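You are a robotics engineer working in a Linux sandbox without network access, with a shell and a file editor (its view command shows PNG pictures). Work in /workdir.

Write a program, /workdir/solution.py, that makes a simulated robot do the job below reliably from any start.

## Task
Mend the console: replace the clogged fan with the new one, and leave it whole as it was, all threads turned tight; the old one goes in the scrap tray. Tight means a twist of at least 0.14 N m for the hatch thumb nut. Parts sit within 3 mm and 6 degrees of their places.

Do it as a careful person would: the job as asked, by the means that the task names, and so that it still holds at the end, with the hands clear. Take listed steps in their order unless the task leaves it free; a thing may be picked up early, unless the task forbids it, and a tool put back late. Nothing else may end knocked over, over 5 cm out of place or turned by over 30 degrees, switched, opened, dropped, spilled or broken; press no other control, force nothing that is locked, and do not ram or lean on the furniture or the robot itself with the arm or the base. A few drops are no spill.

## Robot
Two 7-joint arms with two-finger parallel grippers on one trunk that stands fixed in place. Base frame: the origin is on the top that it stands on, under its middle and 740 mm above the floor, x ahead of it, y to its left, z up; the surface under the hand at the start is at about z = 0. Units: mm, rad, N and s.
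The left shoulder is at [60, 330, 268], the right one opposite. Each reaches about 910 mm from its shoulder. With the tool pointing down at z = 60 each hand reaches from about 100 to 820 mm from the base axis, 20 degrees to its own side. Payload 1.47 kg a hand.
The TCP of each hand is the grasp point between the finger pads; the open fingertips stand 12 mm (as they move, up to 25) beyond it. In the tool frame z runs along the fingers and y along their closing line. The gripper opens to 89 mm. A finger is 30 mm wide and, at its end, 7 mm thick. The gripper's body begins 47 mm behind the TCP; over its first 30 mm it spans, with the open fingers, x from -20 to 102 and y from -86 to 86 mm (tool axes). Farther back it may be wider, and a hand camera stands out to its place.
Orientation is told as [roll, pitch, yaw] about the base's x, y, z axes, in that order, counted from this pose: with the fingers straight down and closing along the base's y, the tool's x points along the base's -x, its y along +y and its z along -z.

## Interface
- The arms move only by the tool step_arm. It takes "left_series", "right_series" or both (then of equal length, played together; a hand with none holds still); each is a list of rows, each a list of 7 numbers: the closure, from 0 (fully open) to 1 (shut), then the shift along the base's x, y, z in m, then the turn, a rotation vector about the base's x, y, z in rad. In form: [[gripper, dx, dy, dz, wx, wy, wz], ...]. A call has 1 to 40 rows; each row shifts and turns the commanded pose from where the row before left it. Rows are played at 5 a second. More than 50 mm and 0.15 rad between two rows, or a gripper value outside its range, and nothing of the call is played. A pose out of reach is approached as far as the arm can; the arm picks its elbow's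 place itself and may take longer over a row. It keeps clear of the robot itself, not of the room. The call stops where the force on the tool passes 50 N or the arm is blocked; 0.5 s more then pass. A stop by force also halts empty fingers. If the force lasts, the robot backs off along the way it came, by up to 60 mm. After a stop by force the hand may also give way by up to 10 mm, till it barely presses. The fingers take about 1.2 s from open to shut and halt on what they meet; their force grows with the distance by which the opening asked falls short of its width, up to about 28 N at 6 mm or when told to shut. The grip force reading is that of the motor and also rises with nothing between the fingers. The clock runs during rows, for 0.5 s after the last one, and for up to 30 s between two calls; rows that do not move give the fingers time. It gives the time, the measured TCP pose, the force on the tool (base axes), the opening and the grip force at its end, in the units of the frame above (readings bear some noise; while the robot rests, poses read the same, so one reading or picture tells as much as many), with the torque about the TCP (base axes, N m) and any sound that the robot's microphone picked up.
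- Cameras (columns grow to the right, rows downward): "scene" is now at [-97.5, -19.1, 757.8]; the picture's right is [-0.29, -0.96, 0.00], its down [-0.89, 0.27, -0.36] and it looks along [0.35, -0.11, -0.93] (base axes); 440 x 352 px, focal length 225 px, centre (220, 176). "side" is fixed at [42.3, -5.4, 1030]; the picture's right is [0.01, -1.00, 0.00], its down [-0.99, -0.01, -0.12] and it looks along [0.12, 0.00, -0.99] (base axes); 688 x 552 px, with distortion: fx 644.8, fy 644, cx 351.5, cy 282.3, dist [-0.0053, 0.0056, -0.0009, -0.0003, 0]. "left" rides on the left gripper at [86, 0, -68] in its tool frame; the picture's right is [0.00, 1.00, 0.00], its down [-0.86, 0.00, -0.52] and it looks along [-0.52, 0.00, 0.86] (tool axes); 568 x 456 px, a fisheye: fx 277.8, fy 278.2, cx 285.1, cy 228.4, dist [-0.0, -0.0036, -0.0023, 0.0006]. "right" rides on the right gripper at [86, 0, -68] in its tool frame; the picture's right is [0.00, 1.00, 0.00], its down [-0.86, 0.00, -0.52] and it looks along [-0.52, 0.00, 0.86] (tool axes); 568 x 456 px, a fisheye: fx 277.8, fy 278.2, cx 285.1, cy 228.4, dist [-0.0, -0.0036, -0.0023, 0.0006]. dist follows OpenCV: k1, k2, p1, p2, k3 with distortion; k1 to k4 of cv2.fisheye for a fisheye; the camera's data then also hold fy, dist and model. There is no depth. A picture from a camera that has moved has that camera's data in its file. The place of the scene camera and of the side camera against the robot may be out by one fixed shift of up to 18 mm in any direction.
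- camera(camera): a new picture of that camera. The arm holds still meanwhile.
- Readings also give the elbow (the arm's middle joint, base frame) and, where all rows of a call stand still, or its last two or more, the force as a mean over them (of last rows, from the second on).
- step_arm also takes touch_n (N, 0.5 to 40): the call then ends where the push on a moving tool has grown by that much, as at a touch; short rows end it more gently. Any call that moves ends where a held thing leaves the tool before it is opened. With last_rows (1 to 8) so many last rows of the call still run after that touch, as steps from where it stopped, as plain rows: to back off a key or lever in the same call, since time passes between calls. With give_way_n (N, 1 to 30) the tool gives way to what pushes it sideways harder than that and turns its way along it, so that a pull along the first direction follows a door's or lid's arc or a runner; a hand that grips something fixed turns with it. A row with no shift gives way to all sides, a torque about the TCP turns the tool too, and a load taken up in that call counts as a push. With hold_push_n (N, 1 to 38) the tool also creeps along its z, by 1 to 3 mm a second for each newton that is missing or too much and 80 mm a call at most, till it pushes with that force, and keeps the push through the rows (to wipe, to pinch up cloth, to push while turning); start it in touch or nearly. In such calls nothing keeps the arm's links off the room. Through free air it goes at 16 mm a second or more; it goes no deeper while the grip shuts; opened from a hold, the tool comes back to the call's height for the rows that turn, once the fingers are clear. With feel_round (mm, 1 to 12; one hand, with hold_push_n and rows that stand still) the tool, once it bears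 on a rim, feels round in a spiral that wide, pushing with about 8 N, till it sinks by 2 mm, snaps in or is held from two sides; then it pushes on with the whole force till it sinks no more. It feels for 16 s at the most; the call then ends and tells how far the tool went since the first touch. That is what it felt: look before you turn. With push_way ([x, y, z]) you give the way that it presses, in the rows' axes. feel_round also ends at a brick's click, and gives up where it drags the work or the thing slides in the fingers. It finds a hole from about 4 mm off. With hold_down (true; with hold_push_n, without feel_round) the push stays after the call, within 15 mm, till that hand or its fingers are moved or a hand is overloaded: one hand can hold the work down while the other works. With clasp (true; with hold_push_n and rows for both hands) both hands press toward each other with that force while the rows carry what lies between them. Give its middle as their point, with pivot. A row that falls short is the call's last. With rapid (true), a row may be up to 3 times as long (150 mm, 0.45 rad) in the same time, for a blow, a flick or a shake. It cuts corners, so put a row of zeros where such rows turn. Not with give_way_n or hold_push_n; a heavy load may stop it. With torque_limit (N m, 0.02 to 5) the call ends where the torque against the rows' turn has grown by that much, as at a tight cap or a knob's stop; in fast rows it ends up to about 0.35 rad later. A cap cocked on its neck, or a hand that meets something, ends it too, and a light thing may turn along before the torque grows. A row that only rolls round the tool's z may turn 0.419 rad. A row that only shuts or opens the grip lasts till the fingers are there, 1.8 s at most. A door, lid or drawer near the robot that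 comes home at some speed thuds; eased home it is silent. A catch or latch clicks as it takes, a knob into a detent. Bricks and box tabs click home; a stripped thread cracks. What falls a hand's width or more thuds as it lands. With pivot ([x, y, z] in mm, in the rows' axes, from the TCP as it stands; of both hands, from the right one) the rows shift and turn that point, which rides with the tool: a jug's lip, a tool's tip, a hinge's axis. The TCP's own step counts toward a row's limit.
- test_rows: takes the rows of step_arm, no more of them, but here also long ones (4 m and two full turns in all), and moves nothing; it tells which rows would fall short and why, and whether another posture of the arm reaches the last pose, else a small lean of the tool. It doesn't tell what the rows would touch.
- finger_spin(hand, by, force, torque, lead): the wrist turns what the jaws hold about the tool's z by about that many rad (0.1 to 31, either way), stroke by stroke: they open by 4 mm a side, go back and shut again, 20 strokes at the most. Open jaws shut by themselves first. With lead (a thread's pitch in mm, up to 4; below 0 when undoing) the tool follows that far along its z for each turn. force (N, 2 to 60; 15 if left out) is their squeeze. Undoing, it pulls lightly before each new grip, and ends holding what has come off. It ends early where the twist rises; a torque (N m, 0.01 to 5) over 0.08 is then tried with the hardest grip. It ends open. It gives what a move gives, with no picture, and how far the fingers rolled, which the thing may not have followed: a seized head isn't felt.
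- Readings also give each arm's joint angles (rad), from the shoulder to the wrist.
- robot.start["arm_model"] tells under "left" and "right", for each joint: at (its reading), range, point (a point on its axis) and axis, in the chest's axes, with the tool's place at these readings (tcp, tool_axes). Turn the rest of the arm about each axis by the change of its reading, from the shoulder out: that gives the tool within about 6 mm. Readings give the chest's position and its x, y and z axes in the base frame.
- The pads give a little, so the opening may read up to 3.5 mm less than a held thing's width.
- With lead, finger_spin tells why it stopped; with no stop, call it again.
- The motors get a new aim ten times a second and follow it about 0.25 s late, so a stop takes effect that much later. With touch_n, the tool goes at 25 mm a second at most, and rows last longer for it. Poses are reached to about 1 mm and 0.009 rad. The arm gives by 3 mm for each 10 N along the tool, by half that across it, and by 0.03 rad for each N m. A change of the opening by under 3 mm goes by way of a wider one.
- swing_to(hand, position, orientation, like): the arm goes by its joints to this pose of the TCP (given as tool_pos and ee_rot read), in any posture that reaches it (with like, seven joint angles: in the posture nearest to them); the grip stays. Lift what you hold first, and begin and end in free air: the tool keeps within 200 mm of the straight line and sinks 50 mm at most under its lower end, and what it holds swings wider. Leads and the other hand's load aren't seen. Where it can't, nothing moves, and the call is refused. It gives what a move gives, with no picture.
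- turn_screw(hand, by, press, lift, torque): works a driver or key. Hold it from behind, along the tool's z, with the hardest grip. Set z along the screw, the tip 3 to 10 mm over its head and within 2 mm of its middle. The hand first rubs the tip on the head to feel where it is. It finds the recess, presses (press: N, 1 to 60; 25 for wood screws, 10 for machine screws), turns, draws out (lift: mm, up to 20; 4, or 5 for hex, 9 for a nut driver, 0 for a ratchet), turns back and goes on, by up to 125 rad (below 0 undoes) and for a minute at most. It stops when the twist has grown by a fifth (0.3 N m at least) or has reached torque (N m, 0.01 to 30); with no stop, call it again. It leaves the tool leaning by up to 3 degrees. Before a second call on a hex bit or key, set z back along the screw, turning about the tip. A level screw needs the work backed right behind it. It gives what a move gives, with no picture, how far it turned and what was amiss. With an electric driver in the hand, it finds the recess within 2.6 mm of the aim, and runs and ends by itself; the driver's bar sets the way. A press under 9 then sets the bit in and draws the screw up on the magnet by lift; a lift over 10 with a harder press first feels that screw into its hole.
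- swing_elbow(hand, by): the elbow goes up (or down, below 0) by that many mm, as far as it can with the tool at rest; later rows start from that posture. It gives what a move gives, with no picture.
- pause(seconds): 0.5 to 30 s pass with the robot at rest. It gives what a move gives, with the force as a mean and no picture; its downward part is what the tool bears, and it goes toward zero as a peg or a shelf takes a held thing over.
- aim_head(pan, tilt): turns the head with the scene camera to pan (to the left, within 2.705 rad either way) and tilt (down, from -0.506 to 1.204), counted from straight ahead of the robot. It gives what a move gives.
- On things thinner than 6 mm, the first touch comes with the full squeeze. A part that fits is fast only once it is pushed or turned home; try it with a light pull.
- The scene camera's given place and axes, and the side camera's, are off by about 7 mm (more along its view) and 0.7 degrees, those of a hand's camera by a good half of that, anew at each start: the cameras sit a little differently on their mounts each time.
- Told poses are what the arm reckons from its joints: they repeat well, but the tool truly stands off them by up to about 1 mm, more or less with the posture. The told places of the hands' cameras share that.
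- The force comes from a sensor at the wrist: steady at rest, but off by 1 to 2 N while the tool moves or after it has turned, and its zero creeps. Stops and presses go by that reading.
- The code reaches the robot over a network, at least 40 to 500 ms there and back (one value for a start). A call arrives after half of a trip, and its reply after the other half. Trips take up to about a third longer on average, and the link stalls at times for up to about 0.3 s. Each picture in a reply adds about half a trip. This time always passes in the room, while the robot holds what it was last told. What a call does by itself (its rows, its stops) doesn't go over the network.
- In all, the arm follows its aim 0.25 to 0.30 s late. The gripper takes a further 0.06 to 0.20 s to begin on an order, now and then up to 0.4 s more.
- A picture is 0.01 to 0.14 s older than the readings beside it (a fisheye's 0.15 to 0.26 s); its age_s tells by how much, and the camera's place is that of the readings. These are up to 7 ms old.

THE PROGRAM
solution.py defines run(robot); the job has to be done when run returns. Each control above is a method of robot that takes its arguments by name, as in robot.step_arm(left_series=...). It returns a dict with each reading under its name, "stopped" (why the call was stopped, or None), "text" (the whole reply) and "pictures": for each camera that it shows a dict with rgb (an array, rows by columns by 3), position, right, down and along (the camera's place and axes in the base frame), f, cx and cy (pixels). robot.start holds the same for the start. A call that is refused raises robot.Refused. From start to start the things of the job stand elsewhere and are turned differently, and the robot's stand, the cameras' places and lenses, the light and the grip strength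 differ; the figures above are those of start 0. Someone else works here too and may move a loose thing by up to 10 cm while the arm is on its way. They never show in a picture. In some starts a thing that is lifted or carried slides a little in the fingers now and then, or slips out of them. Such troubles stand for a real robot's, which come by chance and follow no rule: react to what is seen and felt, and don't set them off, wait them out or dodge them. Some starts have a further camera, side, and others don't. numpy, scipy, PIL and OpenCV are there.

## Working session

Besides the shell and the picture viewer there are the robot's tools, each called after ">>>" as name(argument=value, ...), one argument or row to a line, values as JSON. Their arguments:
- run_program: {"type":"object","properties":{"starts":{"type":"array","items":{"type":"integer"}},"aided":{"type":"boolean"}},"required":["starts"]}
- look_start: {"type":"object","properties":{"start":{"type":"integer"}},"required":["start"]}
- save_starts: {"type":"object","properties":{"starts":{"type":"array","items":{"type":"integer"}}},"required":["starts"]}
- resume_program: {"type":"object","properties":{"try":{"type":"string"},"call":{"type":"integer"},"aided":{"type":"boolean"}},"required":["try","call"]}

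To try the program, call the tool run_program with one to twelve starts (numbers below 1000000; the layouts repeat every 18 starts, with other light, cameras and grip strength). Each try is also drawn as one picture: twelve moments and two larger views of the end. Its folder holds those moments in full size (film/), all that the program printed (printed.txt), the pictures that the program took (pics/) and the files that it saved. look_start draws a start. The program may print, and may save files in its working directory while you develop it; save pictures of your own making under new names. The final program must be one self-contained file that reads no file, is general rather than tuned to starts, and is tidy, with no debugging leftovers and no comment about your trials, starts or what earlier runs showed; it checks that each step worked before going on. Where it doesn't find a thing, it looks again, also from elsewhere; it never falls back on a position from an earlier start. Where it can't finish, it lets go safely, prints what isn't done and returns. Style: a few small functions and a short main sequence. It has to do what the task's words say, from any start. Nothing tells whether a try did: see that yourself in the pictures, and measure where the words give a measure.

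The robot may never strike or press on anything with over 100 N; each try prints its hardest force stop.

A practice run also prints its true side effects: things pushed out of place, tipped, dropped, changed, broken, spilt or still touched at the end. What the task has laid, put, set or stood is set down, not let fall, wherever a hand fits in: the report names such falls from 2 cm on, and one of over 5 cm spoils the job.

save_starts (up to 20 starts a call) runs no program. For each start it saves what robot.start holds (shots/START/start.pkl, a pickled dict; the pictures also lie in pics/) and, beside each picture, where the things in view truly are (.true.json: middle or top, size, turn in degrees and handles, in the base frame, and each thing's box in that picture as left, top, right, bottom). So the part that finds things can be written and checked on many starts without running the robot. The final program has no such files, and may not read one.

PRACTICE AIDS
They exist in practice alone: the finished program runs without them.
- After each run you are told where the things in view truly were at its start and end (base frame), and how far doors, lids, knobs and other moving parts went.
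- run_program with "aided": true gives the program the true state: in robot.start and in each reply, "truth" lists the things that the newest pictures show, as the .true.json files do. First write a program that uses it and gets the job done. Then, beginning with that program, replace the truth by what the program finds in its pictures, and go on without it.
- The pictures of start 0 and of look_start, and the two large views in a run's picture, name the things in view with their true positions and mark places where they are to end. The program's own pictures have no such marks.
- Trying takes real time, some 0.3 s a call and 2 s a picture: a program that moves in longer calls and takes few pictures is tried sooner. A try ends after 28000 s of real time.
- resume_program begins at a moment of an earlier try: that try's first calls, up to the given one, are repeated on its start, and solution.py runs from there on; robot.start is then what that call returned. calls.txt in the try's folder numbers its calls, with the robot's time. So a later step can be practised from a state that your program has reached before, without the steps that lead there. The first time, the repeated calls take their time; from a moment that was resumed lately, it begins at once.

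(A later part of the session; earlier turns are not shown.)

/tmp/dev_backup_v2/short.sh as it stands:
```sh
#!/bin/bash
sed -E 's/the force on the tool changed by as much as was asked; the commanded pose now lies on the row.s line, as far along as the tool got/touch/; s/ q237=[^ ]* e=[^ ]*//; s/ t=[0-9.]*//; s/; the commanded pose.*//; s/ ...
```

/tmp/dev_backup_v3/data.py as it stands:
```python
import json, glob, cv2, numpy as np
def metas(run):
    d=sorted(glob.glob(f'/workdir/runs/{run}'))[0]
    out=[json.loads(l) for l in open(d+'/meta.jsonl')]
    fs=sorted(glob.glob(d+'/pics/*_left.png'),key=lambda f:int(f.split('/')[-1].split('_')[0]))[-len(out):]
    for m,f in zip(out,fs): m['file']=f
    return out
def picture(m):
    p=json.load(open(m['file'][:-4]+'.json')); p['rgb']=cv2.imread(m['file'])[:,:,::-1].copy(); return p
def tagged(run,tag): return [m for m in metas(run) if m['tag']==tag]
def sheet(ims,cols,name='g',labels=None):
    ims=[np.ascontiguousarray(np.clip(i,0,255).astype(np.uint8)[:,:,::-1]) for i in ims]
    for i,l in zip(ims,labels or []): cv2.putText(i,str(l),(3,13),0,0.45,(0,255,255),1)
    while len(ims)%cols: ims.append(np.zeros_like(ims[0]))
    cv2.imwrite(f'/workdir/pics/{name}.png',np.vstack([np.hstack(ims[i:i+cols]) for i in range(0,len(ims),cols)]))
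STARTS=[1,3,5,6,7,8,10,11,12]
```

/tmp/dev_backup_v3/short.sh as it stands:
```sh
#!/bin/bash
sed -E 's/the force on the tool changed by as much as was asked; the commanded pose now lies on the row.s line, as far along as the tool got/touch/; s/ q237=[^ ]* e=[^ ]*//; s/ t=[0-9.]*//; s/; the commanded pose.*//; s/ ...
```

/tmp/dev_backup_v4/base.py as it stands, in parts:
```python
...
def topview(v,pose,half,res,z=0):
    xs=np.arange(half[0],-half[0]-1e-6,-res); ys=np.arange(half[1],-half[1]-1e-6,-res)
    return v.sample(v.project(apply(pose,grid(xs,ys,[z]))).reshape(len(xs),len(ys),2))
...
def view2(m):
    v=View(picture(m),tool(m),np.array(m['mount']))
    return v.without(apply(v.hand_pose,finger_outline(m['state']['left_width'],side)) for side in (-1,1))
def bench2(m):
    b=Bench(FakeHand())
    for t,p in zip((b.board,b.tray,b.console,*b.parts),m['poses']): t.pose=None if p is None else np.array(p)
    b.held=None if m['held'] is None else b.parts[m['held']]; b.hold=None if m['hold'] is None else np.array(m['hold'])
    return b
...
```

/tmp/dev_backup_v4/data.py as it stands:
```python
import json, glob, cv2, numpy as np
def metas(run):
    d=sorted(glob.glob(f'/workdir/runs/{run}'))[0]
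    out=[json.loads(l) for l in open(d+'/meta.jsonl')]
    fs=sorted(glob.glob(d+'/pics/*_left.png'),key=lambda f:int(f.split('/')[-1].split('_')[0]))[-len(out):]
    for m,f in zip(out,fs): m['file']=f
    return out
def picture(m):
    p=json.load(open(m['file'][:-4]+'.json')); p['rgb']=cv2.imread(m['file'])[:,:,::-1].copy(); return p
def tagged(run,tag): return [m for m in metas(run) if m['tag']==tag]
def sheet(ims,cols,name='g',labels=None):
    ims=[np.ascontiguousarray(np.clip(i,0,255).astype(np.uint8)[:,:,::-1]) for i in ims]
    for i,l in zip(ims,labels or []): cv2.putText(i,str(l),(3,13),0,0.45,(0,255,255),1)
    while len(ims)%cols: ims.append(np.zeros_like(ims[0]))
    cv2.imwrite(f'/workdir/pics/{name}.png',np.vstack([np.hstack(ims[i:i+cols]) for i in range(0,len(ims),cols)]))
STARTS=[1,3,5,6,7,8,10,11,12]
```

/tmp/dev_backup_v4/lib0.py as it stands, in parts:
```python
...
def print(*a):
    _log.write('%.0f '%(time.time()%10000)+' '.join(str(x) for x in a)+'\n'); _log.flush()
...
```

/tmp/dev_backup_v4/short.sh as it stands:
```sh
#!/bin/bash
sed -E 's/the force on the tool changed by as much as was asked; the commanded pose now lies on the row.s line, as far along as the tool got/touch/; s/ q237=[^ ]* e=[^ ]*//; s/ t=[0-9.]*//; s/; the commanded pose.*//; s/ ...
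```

>>> run_program(
  starts=[100,101,102,103,104,105,106,107,108,109,110,111],
)

```text
start 100: the program ran to its end; ended at 1504 s after 355 calls; force stops 0; side effects: none; picture: runs/032_start100/film.png
truly, at the start (base frame, mm): new fan middle [262.0, 239.0, 14.0], turned -97.0 degrees; service hatch middle [237.0, 45.0, 83.0], turned -90.0 degrees; hatch thumb nut middle [237.0, 120.0, 85.0], turned -90.0 degrees; hatch thumb nut middle [237.0, -30.0, 85.0], turned -90.0 degrees; scrap tray top [207.0, -225.0, 10.0], turned -90.0 degrees; console leaflet middle [537.0, 82.0, 133.0], turned -98.0 degrees; beige kit board middle [262.0, 60.0, 3.0], turned -90.0 degrees; game console middle [237.0, 15.0, 47.0], turned -90.0 degrees; scrap tray middle [207.0, -225.0, 20.0], turned -90.0 degrees
truly, at the end (base frame, mm): new fan middle [237.0, 45.0, 42.0], turned -90.0 degrees; service hatch middle [237.0, 44.0, 83.0], turned -90.0 degrees; hatch thumb nut middle [237.0, 120.0, 85.0], turned -12.0 degrees; hatch thumb nut middle [237.0, -30.0, 85.0], turned 17.0 degrees; clogged fan middle [207.0, -225.0, 18.0], turned -90.0 degrees; scrap tray top [207.0, -225.0, 10.0], turned -90.0 degrees; game console middle [237.0, 15.0, 47.0], turned -90.0 degrees; beige kit board middle [262.0, 60.0, 3.0], turned -90.0 degrees; console leaflet middle [537.0, 82.0, 133.0], turned -98.0 degrees; scrap tray middle [207.0, -225.0, 20.0], turned -90.0 degrees
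Trying again: the hatch did not come up.
The console is mended.

start 101: the program ran to its end; ended at 1477 s after 361 calls; force stops 0; side effects: none; picture: runs/032_start101/film.png
truly, at the start (base frame, mm): new fan middle [191.0, 273.0, 14.0], turned 124.0 degrees; service hatch middle [237.0, 45.0, 83.0], turned -90.0 degrees; hatch thumb nut middle [237.0, 120.0, 85.0], turned -90.0 degrees; hatch thumb nut middle [237.0, -30.0, 85.0], turned -90.0 degrees; scrap tray top [207.0, -225.0, 10.0], turned -90.0 degrees; console leaflet middle [537.0, 55.0, 133.0], turned -94.0 degrees; game console middle [237.0, 15.0, 47.0], turned -90.0 degrees; beige kit board middle [262.0, 60.0, 3.0], turned -90.0 degrees; scrap tray middle [207.0, -225.0, 20.0], turned -90.0 degrees
truly, at the end (base frame, mm): new fan middle [236.0, 45.0, 42.0], turned 90.0 degrees; service hatch middle [237.0, 45.0, 83.0], turned -90.0 degrees; hatch thumb nut middle [237.0, 120.0, 85.0], turned -37.0 degrees; hatch thumb nut middle [237.0, -30.0, 85.0], turned 12.0 degrees; clogged fan middle [208.0, -226.0, 18.0], turned -90.0 degrees; scrap tray top [207.0, -225.0, 10.0], turned -90.0 degrees; game console middle [237.0, 15.0, 47.0], turned -90.0 degrees; beige kit board middle [262.0, 60.0, 3.0], turned -90.0 degrees; console leaflet middle [537.0, 55.0, 133.0], turned -94.0 degrees; scrap tray middle [207.0, -225.0, 20.0], turned -90.0 degrees
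The console is mended.

start 102: the program ran to its end; ended at 1275 s after 338 calls; force stops 0; side effects: none; picture: runs/032_start102/film.png
truly, at the start (base frame, mm): new fan middle [305.0, 318.0, 14.0], turned 70.0 degrees; service hatch middle [287.0, 95.0, 83.0], turned -90.0 degrees; hatch thumb nut middle [287.0, 170.0, 85.0], turned -90.0 degrees; hatch thumb nut middle [287.0, 20.0, 85.0], turned -90.0 degrees; scrap tray top [257.0, -175.0, 10.0], turned -90.0 degrees; game console middle [287.0, 65.0, 47.0], turned -90.0 degrees; scrap tray middle [257.0, -175.0, 20.0], turned -90.0 degrees; beige kit board middle [312.0, 110.0, 3.0], turned -90.0 degrees; console leaflet middle [597.0, 118.0, 133.0], turned -90.0 degrees
truly, at the end (base frame, mm): new fan middle [287.0, 95.0, 42.0], turned 90.0 degrees; service hatch middle [287.0, 95.0, 83.0], turned -90.0 degrees; hatch thumb nut middle [287.0, 170.0, 85.0], turned 92.0 degrees; hatch thumb nut middle [287.0, 20.0, 85.0], turned 39.0 degrees; clogged fan middle [258.0, -176.0, 18.0], turned -90.0 degrees; scrap tray top [257.0, -175.0, 10.0], turned -90.0 degrees; game console middle [287.0, 65.0, 47.0], turned -90.0 degrees; beige kit board middle [312.0, 110.0, 3.0], turned -90.0 degrees; console leaflet middle [597.0, 118.0, 133.0], turned -90.0 degrees; scrap tray middle [257.0, -175.0, 20.0], turned -90.0 degrees
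The console is mended.

start 103: the program ran to its end; ended at 1335 s after 339 calls; force stops 0; side effects: none; picture: runs/032_start103/film.png
truly, at the start (base frame, mm): new fan middle [270.0, 218.0, 14.0], turned -13.0 degrees; service hatch middle [287.0, -5.0, 83.0], turned -90.0 degrees; hatch thumb nut middle [287.0, 70.0, 85.0], turned -90.0 degrees; hatch thumb nut middle [287.0, -80.0, 85.0], turned -90.0 degrees; scrap tray top [257.0, -275.0, 10.0], turned -90.0 degrees; game console middle [287.0, -35.0, 47.0], turned -90.0 degrees; scrap tray middle [257.0, -275.0, 20.0], turned -90.0 degrees; console leaflet middle [565.0, 87.0, 133.0], turned -96.0 degrees; beige kit board middle [312.0, 10.0, 3.0], turned -90.0 degrees; insulating tape middle [660.0, -310.0, 10.0], turned -90.0 degrees; mug middle [630.0, -450.0, 48.0], turned -50.0 degrees
truly, at the end (base frame, mm): new fan middle [286.0, -5.0, 42.0], turned 0.0 degrees; service hatch middle [286.0, -4.0, 83.0], turned -90.0 degrees; hatch thumb nut middle [286.0, 70.0, 85.0], turned -86.0 degrees; hatch thumb nut middle [286.0, -80.0, 85.0], turned 51.0 degrees; clogged fan middle [256.0, -275.0, 18.0], turned -90.0 degrees; scrap tray top [257.0, -275.0, 10.0], turned -90.0 degrees; game console middle [286.0, -35.0, 47.0], turned -90.0 degrees; beige kit board middle [312.0, 10.0, 3.0], turned -90.0 degrees; console leaflet middle [565.0, 87.0, 133.0], turned -96.0 degrees
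The console is mended.

start 104: the program ran to its end; ended at 1455 s after 358 calls; force stops 0; side effects: none; picture: runs/032_start104/film.png
truly, at the start (base frame, mm): new fan middle [210.0, 262.0, 14.0], turned -3.0 degrees; service hatch middle [237.0, 45.0, 83.0], turned -90.0 degrees; hatch thumb nut middle [237.0, 120.0, 85.0], turned -90.0 degrees; hatch thumb nut middle [237.0, -30.0, 85.0], turned -90.0 degrees; scrap tray top [207.0, -225.0, 10.0], turned -90.0 degrees; console leaflet middle [509.0, 36.0, 133.0], turned -90.0 degrees; game console middle [237.0, 15.0, 47.0], turned -90.0 degrees; scrap tray middle [207.0, -225.0, 20.0], turned -90.0 degrees; beige kit board middle [262.0, 60.0, 3.0], turned -90.0 degrees
truly, at the end (base frame, mm): new fan middle [237.0, 45.0, 42.0], turned 0.0 degrees; service hatch middle [236.0, 44.0, 83.0], turned -90.0 degrees; hatch thumb nut middle [237.0, 120.0, 85.0], turned -43.0 degrees; hatch thumb nut middle [237.0, -30.0, 85.0], turned 35.0 degrees; clogged fan middle [207.0, -225.0, 18.0], turned -90.0 degrees; scrap tray top [207.0, -225.0, 10.0], turned -90.0 degrees; game console middle [237.0, 15.0, 47.0], turned -90.0 degrees; console leaflet middle [509.0, 36.0, 133.0], turned -90.0 degrees; beige kit board middle [262.0, 60.0, 3.0], turned -90.0 degrees; scrap tray middle [207.0, -225.0, 20.0], turned -90.0 degrees
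The console is mended.

start 105: the program ran to its end; ended at 1334 s after 364 calls; force stops 0; side effects: none; picture: runs/032_start105/film.png
truly, at the start (base frame, mm): new fan middle [147.0, 224.0, 14.0], turned 177.0 degrees; service hatch middle [237.0, 45.0, 83.0], turned -90.0 degrees; hatch thumb nut middle [237.0, 120.0, 85.0], turned -90.0 degrees; hatch thumb nut middle [237.0, -30.0, 85.0], turned -90.0 degrees; scrap tray top [207.0, -225.0, 10.0], turned -90.0 degrees; console leaflet middle [540.0, 169.0, 133.0], turned -97.0 degrees; game console middle [237.0, 15.0, 47.0], turned -90.0 degrees; beige kit board middle [262.0, 60.0, 3.0], turned -90.0 degrees; scrap tray middle [207.0, -225.0, 20.0], turned -90.0 degrees; insulating tape middle [610.0, -260.0, 10.0], turned -90.0 degrees; mug middle [580.0, -400.0, 48.0], turned -50.0 degrees
truly, at the end (base frame, mm): new fan middle [237.0, 45.0, 42.0], turned 180.0 degrees; service hatch middle [236.0, 44.0, 83.0], turned -90.0 degrees; hatch thumb nut middle [237.0, 120.0, 85.0], turned 57.0 degrees; hatch thumb nut middle [237.0, -30.0, 85.0], turned 44.0 degrees; clogged fan middle [207.0, -226.0, 18.0], turned -90.0 degrees; scrap tray top [207.0, -225.0, 10.0], turned -90.0 degrees; game console middle [237.0, 15.0, 47.0], turned -90.0 degrees; beige kit board middle [262.0, 60.0, 3.0], turned -90.0 degrees; console leaflet middle [540.0, 169.0, 133.0], turned -97.0 degrees; scrap tray middle [207.0, -225.0, 20.0], turned -90.0 degrees
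The console is mended.

start 106: the program ran to its end; ended at 1490 s after 361 calls; force stops 0; side effects: none; picture: runs/032_start106/film.png
truly, at the start (base frame, mm): new fan middle [282.0, 195.0, 14.0], turned -112.0 degrees; service hatch middle [237.0, 45.0, 83.0], turned -90.0 degrees; hatch thumb nut middle [237.0, 120.0, 85.0], turned -90.0 degrees; hatch thumb nut middle [237.0, -30.0, 85.0], turned -90.0 degrees; scrap tray top [207.0, -225.0, 10.0], turned -90.0 degrees; console leaflet middle [541.0, 32.0, 133.0], turned -98.0 degrees; game console middle [237.0, 15.0, 47.0], turned -90.0 degrees; beige kit board middle [262.0, 60.0, 3.0], turned -90.0 degrees; scrap tray middle [207.0, -225.0, 20.0], turned -90.0 degrees
truly, at the end (base frame, mm): new fan middle [237.0, 45.0, 42.0], turned -90.0 degrees; service hatch middle [237.0, 45.0, 83.0], turned -90.0 degrees; hatch thumb nut middle [237.0, 120.0, 85.0], turned 17.0 degrees; hatch thumb nut middle [237.0, -30.0, 85.0], turned -1.0 degrees; clogged fan middle [208.0, -225.0, 18.0], turned -90.0 degrees; scrap tray top [207.0, -225.0, 10.0], turned -90.0 degrees; game console middle [237.0, 15.0, 47.0], turned -90.0 degrees; beige kit board middle [262.0, 60.0, 3.0], turned -90.0 degrees; console leaflet middle [541.0, 32.0, 133.0], turned -98.0 degrees; scrap tray middle [207.0, -225.0, 20.0], turned -90.0 degrees
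Trying again: the fingers did not close on the dust filter.
The console is mended.

start 107: the program ran to its end; ended at 1464 s after 371 calls; force stops 0; side effects: none; picture: runs/032_start107/film.png
truly, at the start (base frame, mm): new fan middle [252.0, 189.0, 14.0], turned 17.0 degrees; service hatch middle [237.0, 45.0, 83.0], turned -90.0 degrees; hatch thumb nut middle [237.0, 120.0, 85.0], turned -90.0 degrees; hatch thumb nut middle [237.0, -30.0, 85.0], turned -90.0 degrees; scrap tray top [207.0, -225.0, 10.0], turned -90.0 degrees; console leaflet middle [533.0, 147.0, 133.0], turned -98.0 degrees; game console middle [237.0, 15.0, 47.0], turned -90.0 degrees; beige kit board middle [262.0, 60.0, 3.0], turned -90.0 degrees; scrap tray middle [207.0, -225.0, 20.0], turned -90.0 degrees
truly, at the end (base frame, mm): new fan middle [237.0, 46.0, 42.0], turned 0.0 degrees; service hatch middle [237.0, 45.0, 83.0], turned -90.0 degrees; hatch thumb nut middle [237.0, 121.0, 85.0], turned 54.0 degrees; hatch thumb nut middle [237.0, -29.0, 85.0], turned 14.0 degrees; clogged fan middle [207.0, -226.0, 18.0], turned -90.0 degrees; scrap tray top [207.0, -225.0, 10.0], turned -90.0 degrees; game console middle [237.0, 16.0, 47.0], turned -90.0 degrees; beige kit board middle [262.0, 60.0, 3.0], turned -90.0 degrees; console leaflet middle [533.0, 147.0, 133.0], turned -98.0 degrees; scrap tray middle [207.0, -225.0, 20.0], turned -90.0 degrees
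Trying again: the dust filter did not come down on its place.
The console is mended.

start 108: the program ran to its end; ended at 1367 s after 354 calls; force stops 0; side effects: none; picture: runs/032_start108/film.png
truly, at the start (base frame, mm): new fan middle [123.0, 210.0, 11.0], turned -8.0 degrees; service hatch middle [237.0, 45.0, 83.0], turned -90.0 degrees; hatch thumb nut middle [237.0, 120.0, 85.0], turned -90.0 degrees; hatch thumb nut middle [237.0, -30.0, 85.0], turned -90.0 degrees; scrap tray top [207.0, -225.0, 10.0], turned -90.0 degrees; console leaflet middle [524.0, 101.0, 133.0], turned -94.0 degrees; game console middle [237.0, 15.0, 47.0], turned -90.0 degrees; beige kit board middle [262.0, 60.0, 3.0], turned -90.0 degrees; scrap tray middle [207.0, -225.0, 20.0], turned -90.0 degrees
truly, at the end (base frame, mm): new fan middle [237.0, 45.0, 42.0], turned 0.0 degrees; service hatch middle [236.0, 46.0, 83.0], turned -90.0 degrees; hatch thumb nut middle [237.0, 120.0, 85.0], turned -60.0 degrees; hatch thumb nut middle [237.0, -30.0, 85.0], turned -3.0 degrees; clogged fan middle [207.0, -226.0, 18.0], turned -90.0 degrees; scrap tray top [207.0, -225.0, 10.0], turned -90.0 degrees; game console middle [237.0, 15.0, 47.0], turned -90.0 degrees; console leaflet middle [524.0, 101.0, 133.0], turned -94.0 degrees; beige kit board middle [262.0, 60.0, 3.0], turned -90.0 degrees; scrap tray middle [207.0, -225.0, 20.0], turned -90.0 degrees
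The console is mended.

start 109: the program ran to its end; ended at 1324 s after 360 calls; force stops 0; side effects: none; picture: runs/032_start109/film.png
truly, at the start (base frame, mm): new fan middle [182.0, 248.0, 12.0], turned 160.0 degrees; service hatch middle [287.0, 95.0, 83.0], turned -90.0 degrees; hatch thumb nut middle [287.0, 170.0, 85.0], turned -90.0 degrees; hatch thumb nut middle [287.0, 20.0, 85.0], turned -90.0 degrees; scrap tray top [257.0, -175.0, 10.0], turned -90.0 degrees; console leaflet middle [571.0, 190.0, 133.0], turned -92.0 degrees; insulating tape middle [660.0, -210.0, 10.0], turned -90.0 degrees; beige kit board middle [312.0, 110.0, 3.0], turned -90.0 degrees; game console middle [287.0, 65.0, 47.0], turned -90.0 degrees; mug middle [630.0, -350.0, 48.0], turned -50.0 degrees
truly, at the end (base frame, mm): new fan middle [287.0, 95.0, 42.0], turned 180.0 degrees; service hatch middle [286.0, 96.0, 83.0], turned -90.0 degrees; hatch thumb nut middle [287.0, 170.0, 85.0], turned 78.0 degrees; hatch thumb nut middle [287.0, 20.0, 85.0], turned 38.0 degrees; clogged fan middle [256.0, -174.0, 18.0], turned -90.0 degrees; scrap tray top [257.0, -175.0, 10.0], turned -90.0 degrees; game console middle [287.0, 65.0, 47.0], turned -90.0 degrees; beige kit board middle [312.0, 110.0, 3.0], turned -90.0 degrees; console leaflet middle [571.0, 190.0, 133.0], turned -92.0 degrees; scrap tray middle [257.0, -175.0, 20.0], turned -90.0 degrees
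The console is mended.

start 110: the program ran to its end; ended at 1429 s after 344 calls; force stops 0; side effects: none; picture: runs/032_start110/film.png
truly, at the start (base frame, mm): new fan middle [215.0, 225.0, 14.0], turned -34.0 degrees; service hatch middle [287.0, -5.0, 83.0], turned -90.0 degrees; hatch thumb nut middle [287.0, 70.0, 85.0], turned -90.0 degrees; hatch thumb nut middle [287.0, -80.0, 85.0], turned -90.0 degrees; scrap tray top [257.0, -275.0, 10.0], turned -90.0 degrees; console leaflet middle [570.0, -13.0, 133.0], turned -87.0 degrees; game console middle [287.0, -35.0, 47.0], turned -90.0 degrees; scrap tray middle [257.0, -275.0, 20.0], turned -90.0 degrees; beige kit board middle [312.0, 10.0, 3.0], turned -90.0 degrees; insulating tape middle [660.0, -310.0, 10.0], turned -90.0 degrees; mug middle [630.0, -450.0, 48.0], turned -50.0 degrees
truly, at the end (base frame, mm): new fan middle [287.0, -5.0, 42.0], turned 0.0 degrees; service hatch middle [286.0, -5.0, 83.0], turned -89.0 degrees; hatch thumb nut middle [286.0, 70.0, 85.0], turned 14.0 degrees; hatch thumb nut middle [287.0, -80.0, 85.0], turned 55.0 degrees; clogged fan middle [258.0, -275.0, 18.0], turned -90.0 degrees; scrap tray top [257.0, -275.0, 10.0], turned -90.0 degrees; game console middle [287.0, -35.0, 47.0], turned -90.0 degrees; beige kit board middle [312.0, 10.0, 3.0], turned -90.0 degrees; console leaflet middle [570.0, -13.0, 133.0], turned -87.0 degrees
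The console is mended.

start 111: the program ran to its end; ended at 1639 s after 382 calls; force stops 0; side effects: none; picture: runs/032_start111/film.png
truly, at the start (base frame, mm): new fan middle [66.0, 197.0, 8.0], turned -161.0 degrees; service hatch middle [237.0, 45.0, 83.0], turned -90.0 degrees; hatch thumb nut middle [237.0, 120.0, 85.0], turned -90.0 degrees; hatch thumb nut middle [237.0, -30.0, 85.0], turned -90.0 degrees; scrap tray top [207.0, -225.0, 10.0], turned -90.0 degrees; console leaflet middle [537.0, 7.0, 133.0], turned -95.0 degrees; game console middle [237.0, 15.0, 47.0], turned -90.0 degrees; beige kit board middle [262.0, 60.0, 3.0], turned -90.0 degrees; scrap tray middle [207.0, -225.0, 20.0], turned -90.0 degrees
truly, at the end (base frame, mm): new fan middle [238.0, 45.0, 42.0], turned 180.0 degrees; service hatch middle [238.0, 45.0, 83.0], turned -90.0 degrees; hatch thumb nut middle [238.0, 121.0, 85.0], turned -19.0 degrees; hatch thumb nut middle [237.0, -29.0, 85.0], turned -22.0 degrees; clogged fan middle [207.0, -226.0, 18.0], turned -90.0 degrees; scrap tray top [207.0, -225.0, 10.0], turned -90.0 degrees; game console middle [237.0, 16.0, 47.0], turned -90.0 degrees; beige kit board middle [262.0, 60.0, 3.0], turned -90.0 degrees; console leaflet middle [537.0, 7.0, 133.0], turned -95.0 degrees; scrap tray middle [207.0, -225.0, 20.0], turned -90.0 degrees
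Trying again: the fingers did not close on the hatch.
The console is mended.
```

```bash
cd /workdir/dev; python3 audit.py 032; for s in 100 101 102 103 104 105 106 107 108 109 110 111; do echo -n "$s: "; grep -h "finger_spin {'by': 31" ../runs/032_start$s/log.txt | grep -o 'rose to the torque\|at about [0-9.]* N m\|crack[a-z]*\|strip[a-z]*' | tr '\n' ';'; echo; done; grep -ho 'sound[^/]*\|thud[^/]*\|crack[^/]*' ../runs/032_start*/log.txt | sort | uniq -c
```

```text
-home xy air duct                          n= 12 med -0.14  worst -0.41(103) -0.40(110) -0.32(111)
-home xy clogged fan                       n= 24 med -1.04  worst -1.44(101) -1.36(109) -1.28(102)
-home xy dust filter                       n= 12 med -0.42  worst -0.61(101) -0.61(105) -0.57(106)
-home xy hatch                             n= 12 med -0.85  worst -1.79(107) -1.53(110) -1.30(105)
-home xy new fan                           n= 12 med -0.32  worst -0.78(108) -0.61(105) -0.61(107)
-home xy thumb nut                         n= 24 med -0.99  worst -1.28(105) -1.22(105) -1.17(110)
-home z air duct                           n= 12 med -0.00  worst -0.10(100) -0.10(106) -0.10(110)
-home z clogged fan                        n= 24 med -0.00  worst -0.00(100) -0.00(100) -0.00(101)
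-home z dust filter                        n= 12 med -0.00  worst -0.10(101) -0.10(102) -0.00(100)
-home z hatch                              n= 12 med -0.00  worst -0.10(102) -0.00(100) -0.00(101)
-home z new fan                            n= 12 med -0.00  worst -0.00(100) -0.00(101) -0.00(102)
-home z thumb nut                          n= 24 med -0.10  worst -0.10(100) -0.10(102) -0.10(103)
-mount res                                 n= 12 med -0.12  worst -0.14(101) -0.14(103) -0.14(108)
confirm air duct | air duct                n= 24 med 0.96  worst 0.64(110) 0.74(108) 0.78(105)
confirm clogged fan | clogged fan          n= 12 med 0.88  worst 0.84(111) 0.85(101) 0.85(103)
confirm console | air duct                 n= 24 med 0.93  worst 0.85(109) 0.88(111) 0.89(102)
confirm console | dust filter              n= 24 med 0.93  worst 0.87(109) 0.89(100) 0.89(102)
confirm console | hatch                    n= 15 med 0.90  worst 0.85(109) 0.86(105) 0.88(100)
confirm console | new fan                  n= 24 med 0.92  worst 0.86(109) 0.87(102) 0.88(110)
confirm dust filter | dust filter          n= 26 med 0.98  worst 0.98(100) 0.98(100) 0.98(101)
confirm hatch | hatch                      n= 26 med 0.97  worst 0.79(106) 0.83(101) 0.85(109)
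confirm hatch | thumb nut                  n= 48 med 0.96  worst 0.72(109) 0.79(109) 0.81(108)
confirm new fan | new fan                  n= 18 med 0.99  worst 0.88(107) 0.97(101) 0.97(109)
confirm scrap tray | clogged fan           n= 24 med 0.96  worst 0.91(100) 0.91(104) 0.91(106)
confirm thumb nut | thumb nut              n= 48 med 0.85  worst 0.73(103) 0.73(109) 0.77(111)
hold air duct                              n= 12 med 0.95  worst 0.72(108) 0.91(105) 0.92(109)
hold clogged fan                           n= 12 med 0.85  worst 0.75(103) 0.76(106) 0.80(109)
hold dust filter                           n= 12 med 0.98  worst 0.90(101) 0.94(108) 0.94(109)
hold hatch                                 n= 12 med 0.96  worst 0.93(106) 0.94(100) 0.94(109)
hold new fan                               n= 12 med 0.77  worst 0.68(107) 0.69(109) 0.71(101)
hold thumb nut                             n= 24 med 0.96  worst 0.83(109) 0.87(102) 0.87(103)
notseen hatch (survey)                     n=  1 med 0.00  worst 0.00(107)
notseen scrap tray (survey)                n= 11 med 0.00  worst 0.00(100) 0.00(101) 0.00(103)
sight air duct                             n= 72 med 0.96  worst 0.72(105) 0.76(111) 0.79(100)
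sight board (survey)                       n= 12 med 0.95  worst 0.91(110) 0.93(105) 0.93(108)
sight clogged fan                          n= 72 med 0.90  worst 0.83(101) 0.83(109) 0.84(100)
sight console                              n=100 med 0.89  worst 0.83(102) 0.84(102) 0.84(102)
sight dust filter                          n= 76 med 0.98  worst 0.98(100) 0.98(100) 0.98(100)
sight hatch                                n=124 med 0.90  worst 0.81(106) 0.83(101) 0.84(106)
sight hatch (survey)                       n= 72 med 0.97  worst 0.76(100) 0.76(102) 0.88(102)
sight new fan                              n= 60 med 0.96  worst 0.68(109) 0.72(101) 0.72(109)
sight new fan (survey)                     n= 36 med 0.96  worst 0.71(109) 0.86(109) 0.89(105)
sight scrap tray                           n= 48 med 0.96  worst 0.89(102) 0.90(107) 0.94(110)
sight scrap tray (survey)                  n= 36 med 0.97  worst 0.88(101) 0.89(101) 0.93(102)
sight thumb nut                            n=144 med 0.89  worst 0.59(101) 0.61(106) 0.64(111)
100: rose to the torque;rose to the torque;rose to the torque;rose to the torque;
101: rose to the torque;rose to the torque;rose to the torque;rose to the torque;
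102: rose to the torque;rose to the torque;rose to the torque;rose to the torque;
103: at about 0.28 N m;rose to the torque;rose to the torque;rose to the torque;
104: rose to the torque;rose to the torque;rose to the torque;rose to the torque;
105: rose to the torque;rose to the torque;rose to the torque;rose to the torque;
106: rose to the torque;at about 0.28 N m;rose to the torque;rose to the torque;
107: rose to the torque;rose to the torque;rose to the torque;rose to the torque;
108: rose to the torque;rose to the torque;rose to the torque;rose to the torque;
109: rose to the torque;rose to the torque;rose to the torque;rose to the torque;
110: rose to the torque;rose to the torque;rose to the torque;rose to the torque;
111: rose to the torque;rose to the torque;rose to the torque;rose to the torque;
```

```bash
cd /workdir/dev; cat lg2.sh; for s in 100 106 107 111; do echo "--- $s"; grep -B7 -A2 'Trying again' ../runs/032_start$s/log.txt | sed 's/ q237=[^|]*//; s/ T=\[[^]]*\]//' | cut -c1-210; done
```

```text
#!/bin/bash
# lg2.sh RUN PATTERN BEFORE AFTER : without moves
/workdir/dev/short.sh /workdir/runs/$1/log.txt | grep -a -v -E '^#[0-9]+ test|> merge \[|first_workable|swing_elbow' | grep -a -E '^ +>|PRINT|STEP|stopped|PIC|finger_spin' | sed -E 's/ T=\[[^]]*\]//; s/ [0-9.]+s$//; s/^   > //' | awk '/^#[0-9]+ PIC/{printf "%s ",$1; next} {print}' | grep -a -m1 -B$3 -A$4 -E "$2" | cut -c1-${5:-200}
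--- 100
#83 l 3r c0.55 d=[0.2,-0.8,4.0]  t=526.0 p=[237.7,44.7,163.5] r=[-0.002,0.003,1.57] F=[-0.1,-0.3,-0.2] w=39.6
#84 PIC 23
   > confirm hatch 0.97 moved [ 0.2 -0.1] 
#85 l 3r c0.55 d=[0.1,0.2,-30.0]  t=528.1 p=[237.4,44.8,133.2] r=[0.0,-0.008,1.579] F=[-0.2,-0.1,-0.1] w=39.6
#86 l 9r c0.55 d=[0.4,0.1,-29.7] {'touch_n': 5} t=530.9 p=[237.7,45.5,103.4] r=[-0.002,0.002,1.571] F=[0.1,0.0,0.4] w=39.6
#87 l 1r c1.00 d=[0.0,0.0,0.0]  t=532.4 p=[237.7,45.4,103.7] r=[-0.002,0.004,1.571] F=[-0.2,-0.1,0.6] w=28.0
#88 l 8r c1.00 d=[0.0,0.0,28.0] {'touch_n': 8} t=535.3 p=[238.2,45.2,132.0] r=[-0.002,0.004,1.571] F=[0.1,0.1,-0.5] w=0.0| stopped in row 8 (left hand): the held thing left the tool; the commanded pose is now t
PRINT Trying again: the hatch did not come up.
#89 l 1r c0.55 d=[0.0,0.0,0.0]  t=537.3 p=[238.1,45.2,131.8] r=[-0.002,0.004,1.571] F=[0.1,0.0,0.1] w=40.0
#90 l 3r c0.55 d=[0.0,0.0,3.2]  t=538.8 p=[238.2,45.3,134.9] r=[-0.002,0.004,1.571] F=[-0.1,-0.1,-0.3] w=40.0
--- 106
   > plan_grasp [321.7 -169.9 34.3] yaw 90.0 tilt 0.0 roll -0.48 0.0s
#217 l 7r c0.30 d=[-0.6,1.4,-40.6]  t=814.1 p=[322.3,-169.8,93.9] r=[0.003,-0.002,1.569] F=[0.2,0.1,-0.2] w=62.0
#218 PIC 58
   > confirm dust filter 0.98 moved [ 0.4 -0.8] 
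#219 l 3r c0.30 d=[-0.2,-0.9,-29.7]  t=816.4 p=[322.2,-170.6,64.3] r=[-0.005,0.0,1.571] F=[0.2,-0.1,-0.1] w=62.0
#220 l 9r c0.30 d=[-0.1,-0.1,-30.1] {'touch_n': 5} t=819.2 p=[321.6,-170.6,34.3] r=[0.003,-0.002,1.569] F=[0.2,0.0,-0.1] w=62.0
#221 l 1r c1.00 d=[0.0,0.0,0.0]  t=821.2 p=[321.7,-170.6,34.3] r=[0.003,-0.002,1.571] F=[0.1,0.0,-0.1] w=0.0
PRINT Trying again: the fingers did not close on the dust filter.
#222 l 1r c0.62 d=[0.0,0.0,0.0]  t=823.1 p=[321.7,-170.6,34.3] r=[0.003,-0.002,1.571] F=[0.2,-0.2,0.0] w=34.0
#223 l 7r c0.62 d=[0.0,0.0,100.7]  t=825.5 p=[322.2,-170.8,135.0] r=[0.003,-0.002,1.571] F=[0.1,0.0,0.0] w=34.0
--- 107
#111 l 9r c0.30 d=[0.4,-0.4,-29.7] {'touch_n': 5} t=566.2 p=[236.7,44.9,89.4] r=[0.001,0.0,1.571] F=[0.0,0.1,0.1] w=62.0
#112 l 1r c1.00 d=[0.0,0.0,0.0]  t=568.3 p=[236.8,44.7,89.7] r=[0.0,0.0,1.571] F=[0.2,-0.1,0.3] w=50.0
#113 l 9r c1.00 d=[0.0,0.0,28.0] {'touch_n': 8} t=571.0 p=[236.9,44.9,117.6] r=[0.0,0.002,1.571] F=[-0.1,0.0,-0.3] w=50.0
#114 test every row is in reach
   > first_workable [341.6 199.3 34.7] yaw 89.9 tilt 0.0 0.7s
#115 l 14r c1.00 d=[104.7,154.4,-62.9]  t=575.7 p=[341.4,199.8,54.0] r=[-0.003,-0.002,1.569] F=[0.0,0.0,-0.1] w=50.0
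#116 l 11r c1.00 d=[0.2,-0.5,-27.3] {'touch_n': 4} t=576.7 p=[341.4,199.8,54.1] r=[-0.003,-0.002,1.569] F=[0.0,-0.1,0.1] w=0.0| stopped in row 1 (left hand): the held thing left the tool; the commanded pose is 
PRINT Trying again: the dust filter did not come down on its place.
#117 l 1r c0.30 d=[0.0,0.0,0.0]  t=578.8 p=[341.4,199.8,54.0] r=[-0.003,-0.002,1.569] F=[0.1,0.0,0.1] w=62.0
#118 l 7r c0.30 d=[0.0,0.0,81.0]  t=581.0 p=[341.4,199.6,135.5] r=[-0.003,0.0,1.569] F=[-0.1,-0.2,0.0] w=62.0
--- 111
   > plan_grasp [281.2 238.6 35.3] yaw -179.7 tilt 0.0 roll 0.40 0.0s
#261 l 12r c0.55 d=[-3.9,6.3,-40.0]  t=884.3 p=[281.4,238.8,95.9] r=[-0.002,0.002,-3.135] F=[-0.1,-0.3,0.1] w=40.0
#262 PIC 69
   > confirm hatch 0.90 moved [-0.1 -0.1] 
#263 l 3r c0.55 d=[-0.3,-0.4,-30.6]  t=886.6 p=[280.5,238.3,65.2] r=[-0.002,0.0,-3.135] F=[0.2,0.0,-0.2] w=40.0
#264 l 9r c0.55 d=[0.6,0.1,-29.9] {'touch_n': 5} t=889.4 p=[281.5,237.9,34.7] r=[-0.002,0.0,-3.135] F=[-0.3,0.1,0.1] w=40.0
#265 l 1r c1.00 d=[0.0,0.0,0.0]  t=891.1 p=[281.6,238.1,34.9] r=[0.001,-0.002,-3.14] F=[-0.4,-0.1,0.3] w=0.0
PRINT Trying again: the fingers did not close on the hatch.
#266 l 1r c0.62 d=[0.0,0.0,0.0]  t=892.9 p=[281.6,238.1,34.8] r=[0.001,-0.002,-3.14] F=[-0.3,-0.1,0.5] w=34.0
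#267 l 7r c0.62 d=[0.0,0.0,100.2]  t=895.2 p=[282.0,239.1,135.2] r=[0.001,-0.002,-3.14] F=[-0.4,0.0,0.0] w=34.0
```

View /workdir/runs/032_start111/film.png

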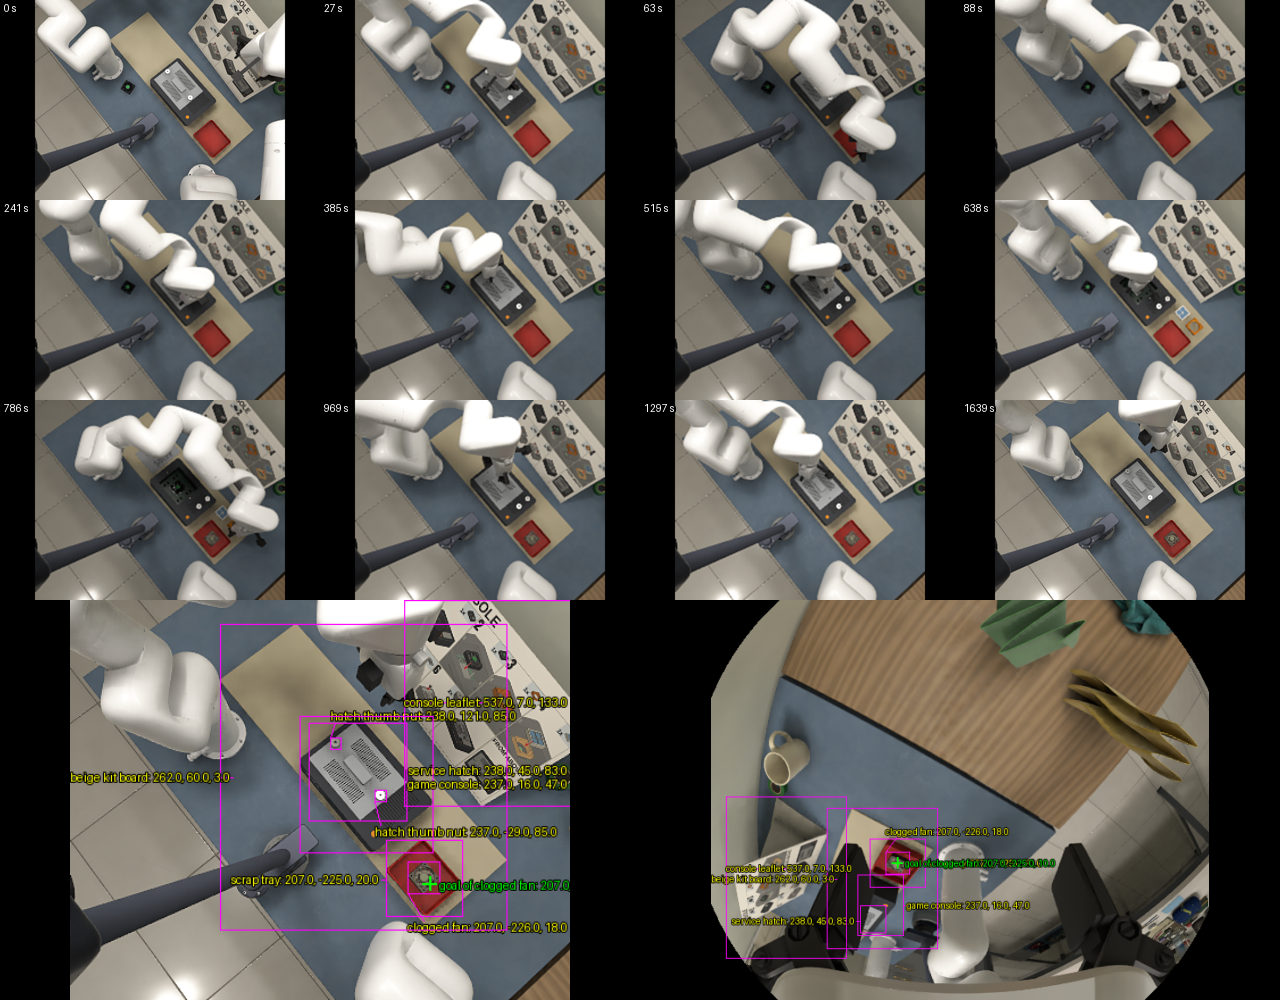

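```bash
cd /workdir/dev; for s in 106 111; do echo "--- $s"; grep -A45 'Trying again' ../runs/032_start$s/log.txt | grep '> locate\|> sight' | cut -c1-120 | head -8; done
cat > t71.py <<'E'
from base import *
ims=[];lab=[]
for d in sorted(glob.glob(f'/workdir/runs/{sys.argv[1]}_start*')):
    run=d.split('/')[-1]; M=metas(run)
    for tag in ('put_in_place new fan','put_in_place air duct','put_in_place dust filter'):
        m=[m for m in M if m['tag']==tag][-1]; b=bench2(m); v=view2(m)
        z={'put_in_place new fan':43,'put_in_place air duct':55,'put_in_place dust filter':67}[tag]
        ims.append(255*(topview(v,b.console.pose,(45,45),0.55,z)/255)**0.7); lab.append(run[9:])
sheet(ims,9,labels=lab)
E
python3 t71.py 032
```

```text
--- 106
   > sight console 0.90 [236.8 44.8 6.2] yaw 0.2 tilt 0.1 0.0s
   > sight console 0.93 [236.7 44.7 6.1] yaw 0.1 tilt 0.1 0.0s
   > locate console [236.7 44.7 6.1] yaw 0.1 tilt 0.0  0.1s
   > sight dust filter 0.98 [328.1 -224.4 5.3] yaw -0.4 tilt 0.6 1.9s
   > sight dust filter 0.98 [327.9 -224.4 5.4] yaw -0.3 tilt 0.5 0.0s
   > locate dust filter [328.0 -224.2 6.2] yaw -0.4 tilt 0.0  2.0s
   > sight dust filter 0.98 [237.7 44.0 60.9] yaw 0.2 tilt 0.2 0.0s
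--- 111
   > sight console 0.89 [236.7 44.8 5.9] yaw 0.1 tilt 0.0 0.0s
   > sight console 0.90 [236.7 44.9 5.9] yaw 0.1 tilt 0.1 0.0s
   > locate console [236.7 44.9 5.9] yaw 0.1 tilt 0.0  0.2s
   > sight hatch 0.89 [273.5 299.5 5.3] yaw -179.9 tilt 0.3 2.3s
   > sight hatch 0.90 [273.7 299.8 5.4] yaw -179.8 tilt 0.3 0.0s
   > locate hatch [273.6 299.6 5.7] yaw -179.9 tilt 0.0  2.4s
```

View /workdir/pics/g.png

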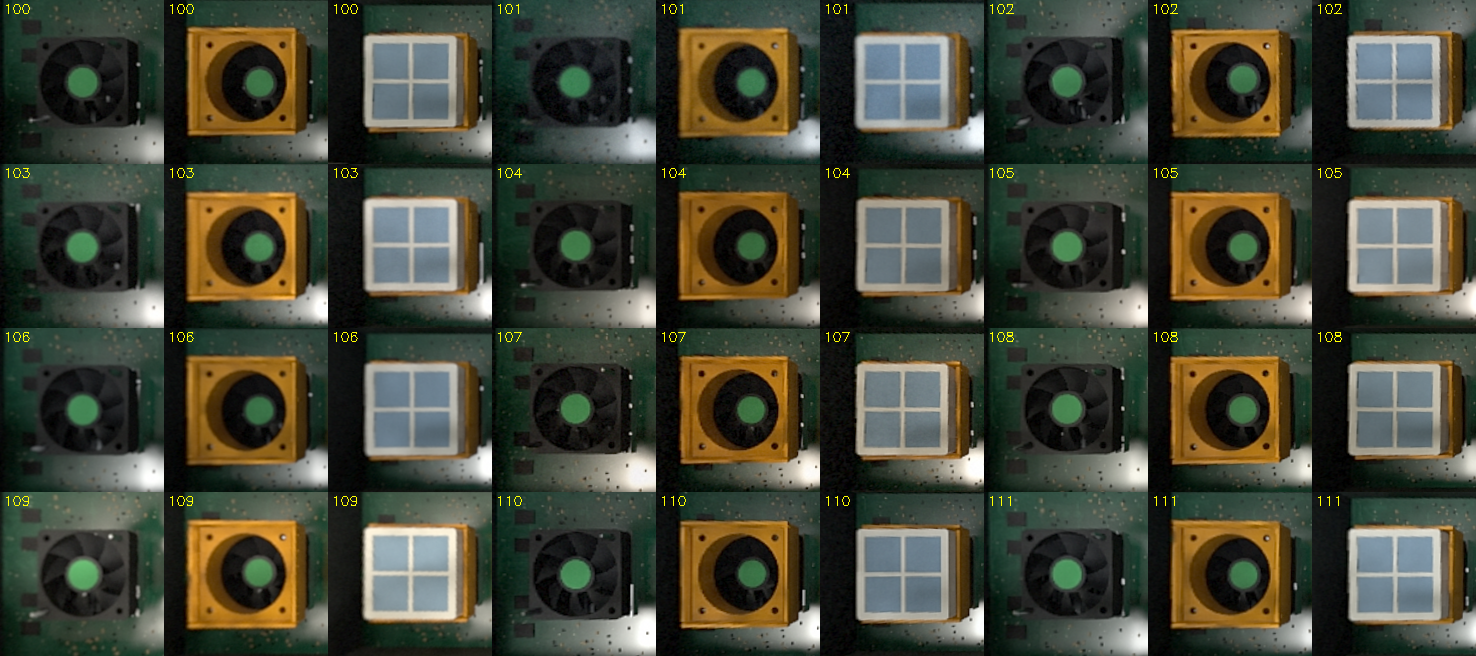

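```bash
cd /workdir; python3 - <<'E'
import cv2,json,numpy as np
im=cv2.imread('start0/pics/000_side.png'); print(im.shape)
im=cv2.imread('start0/pics/000_left.png'); print(im.shape)
import glob
print(glob.glob('/workdir/pics/*leaf*'))
E
ls /workdir/pics | head -50
```

```text
(552, 688, 3)
(456, 568, 3)
['/workdir/pics/leaf2.png', '/workdir/pics/leaf.png']
duct.png
filter.png
g.png
g1.png
h.png
hatch.png
leaf.png
leaf2.png
new.png
nut.png
old.png
scene_grid0.png
scene_grid1.png
```

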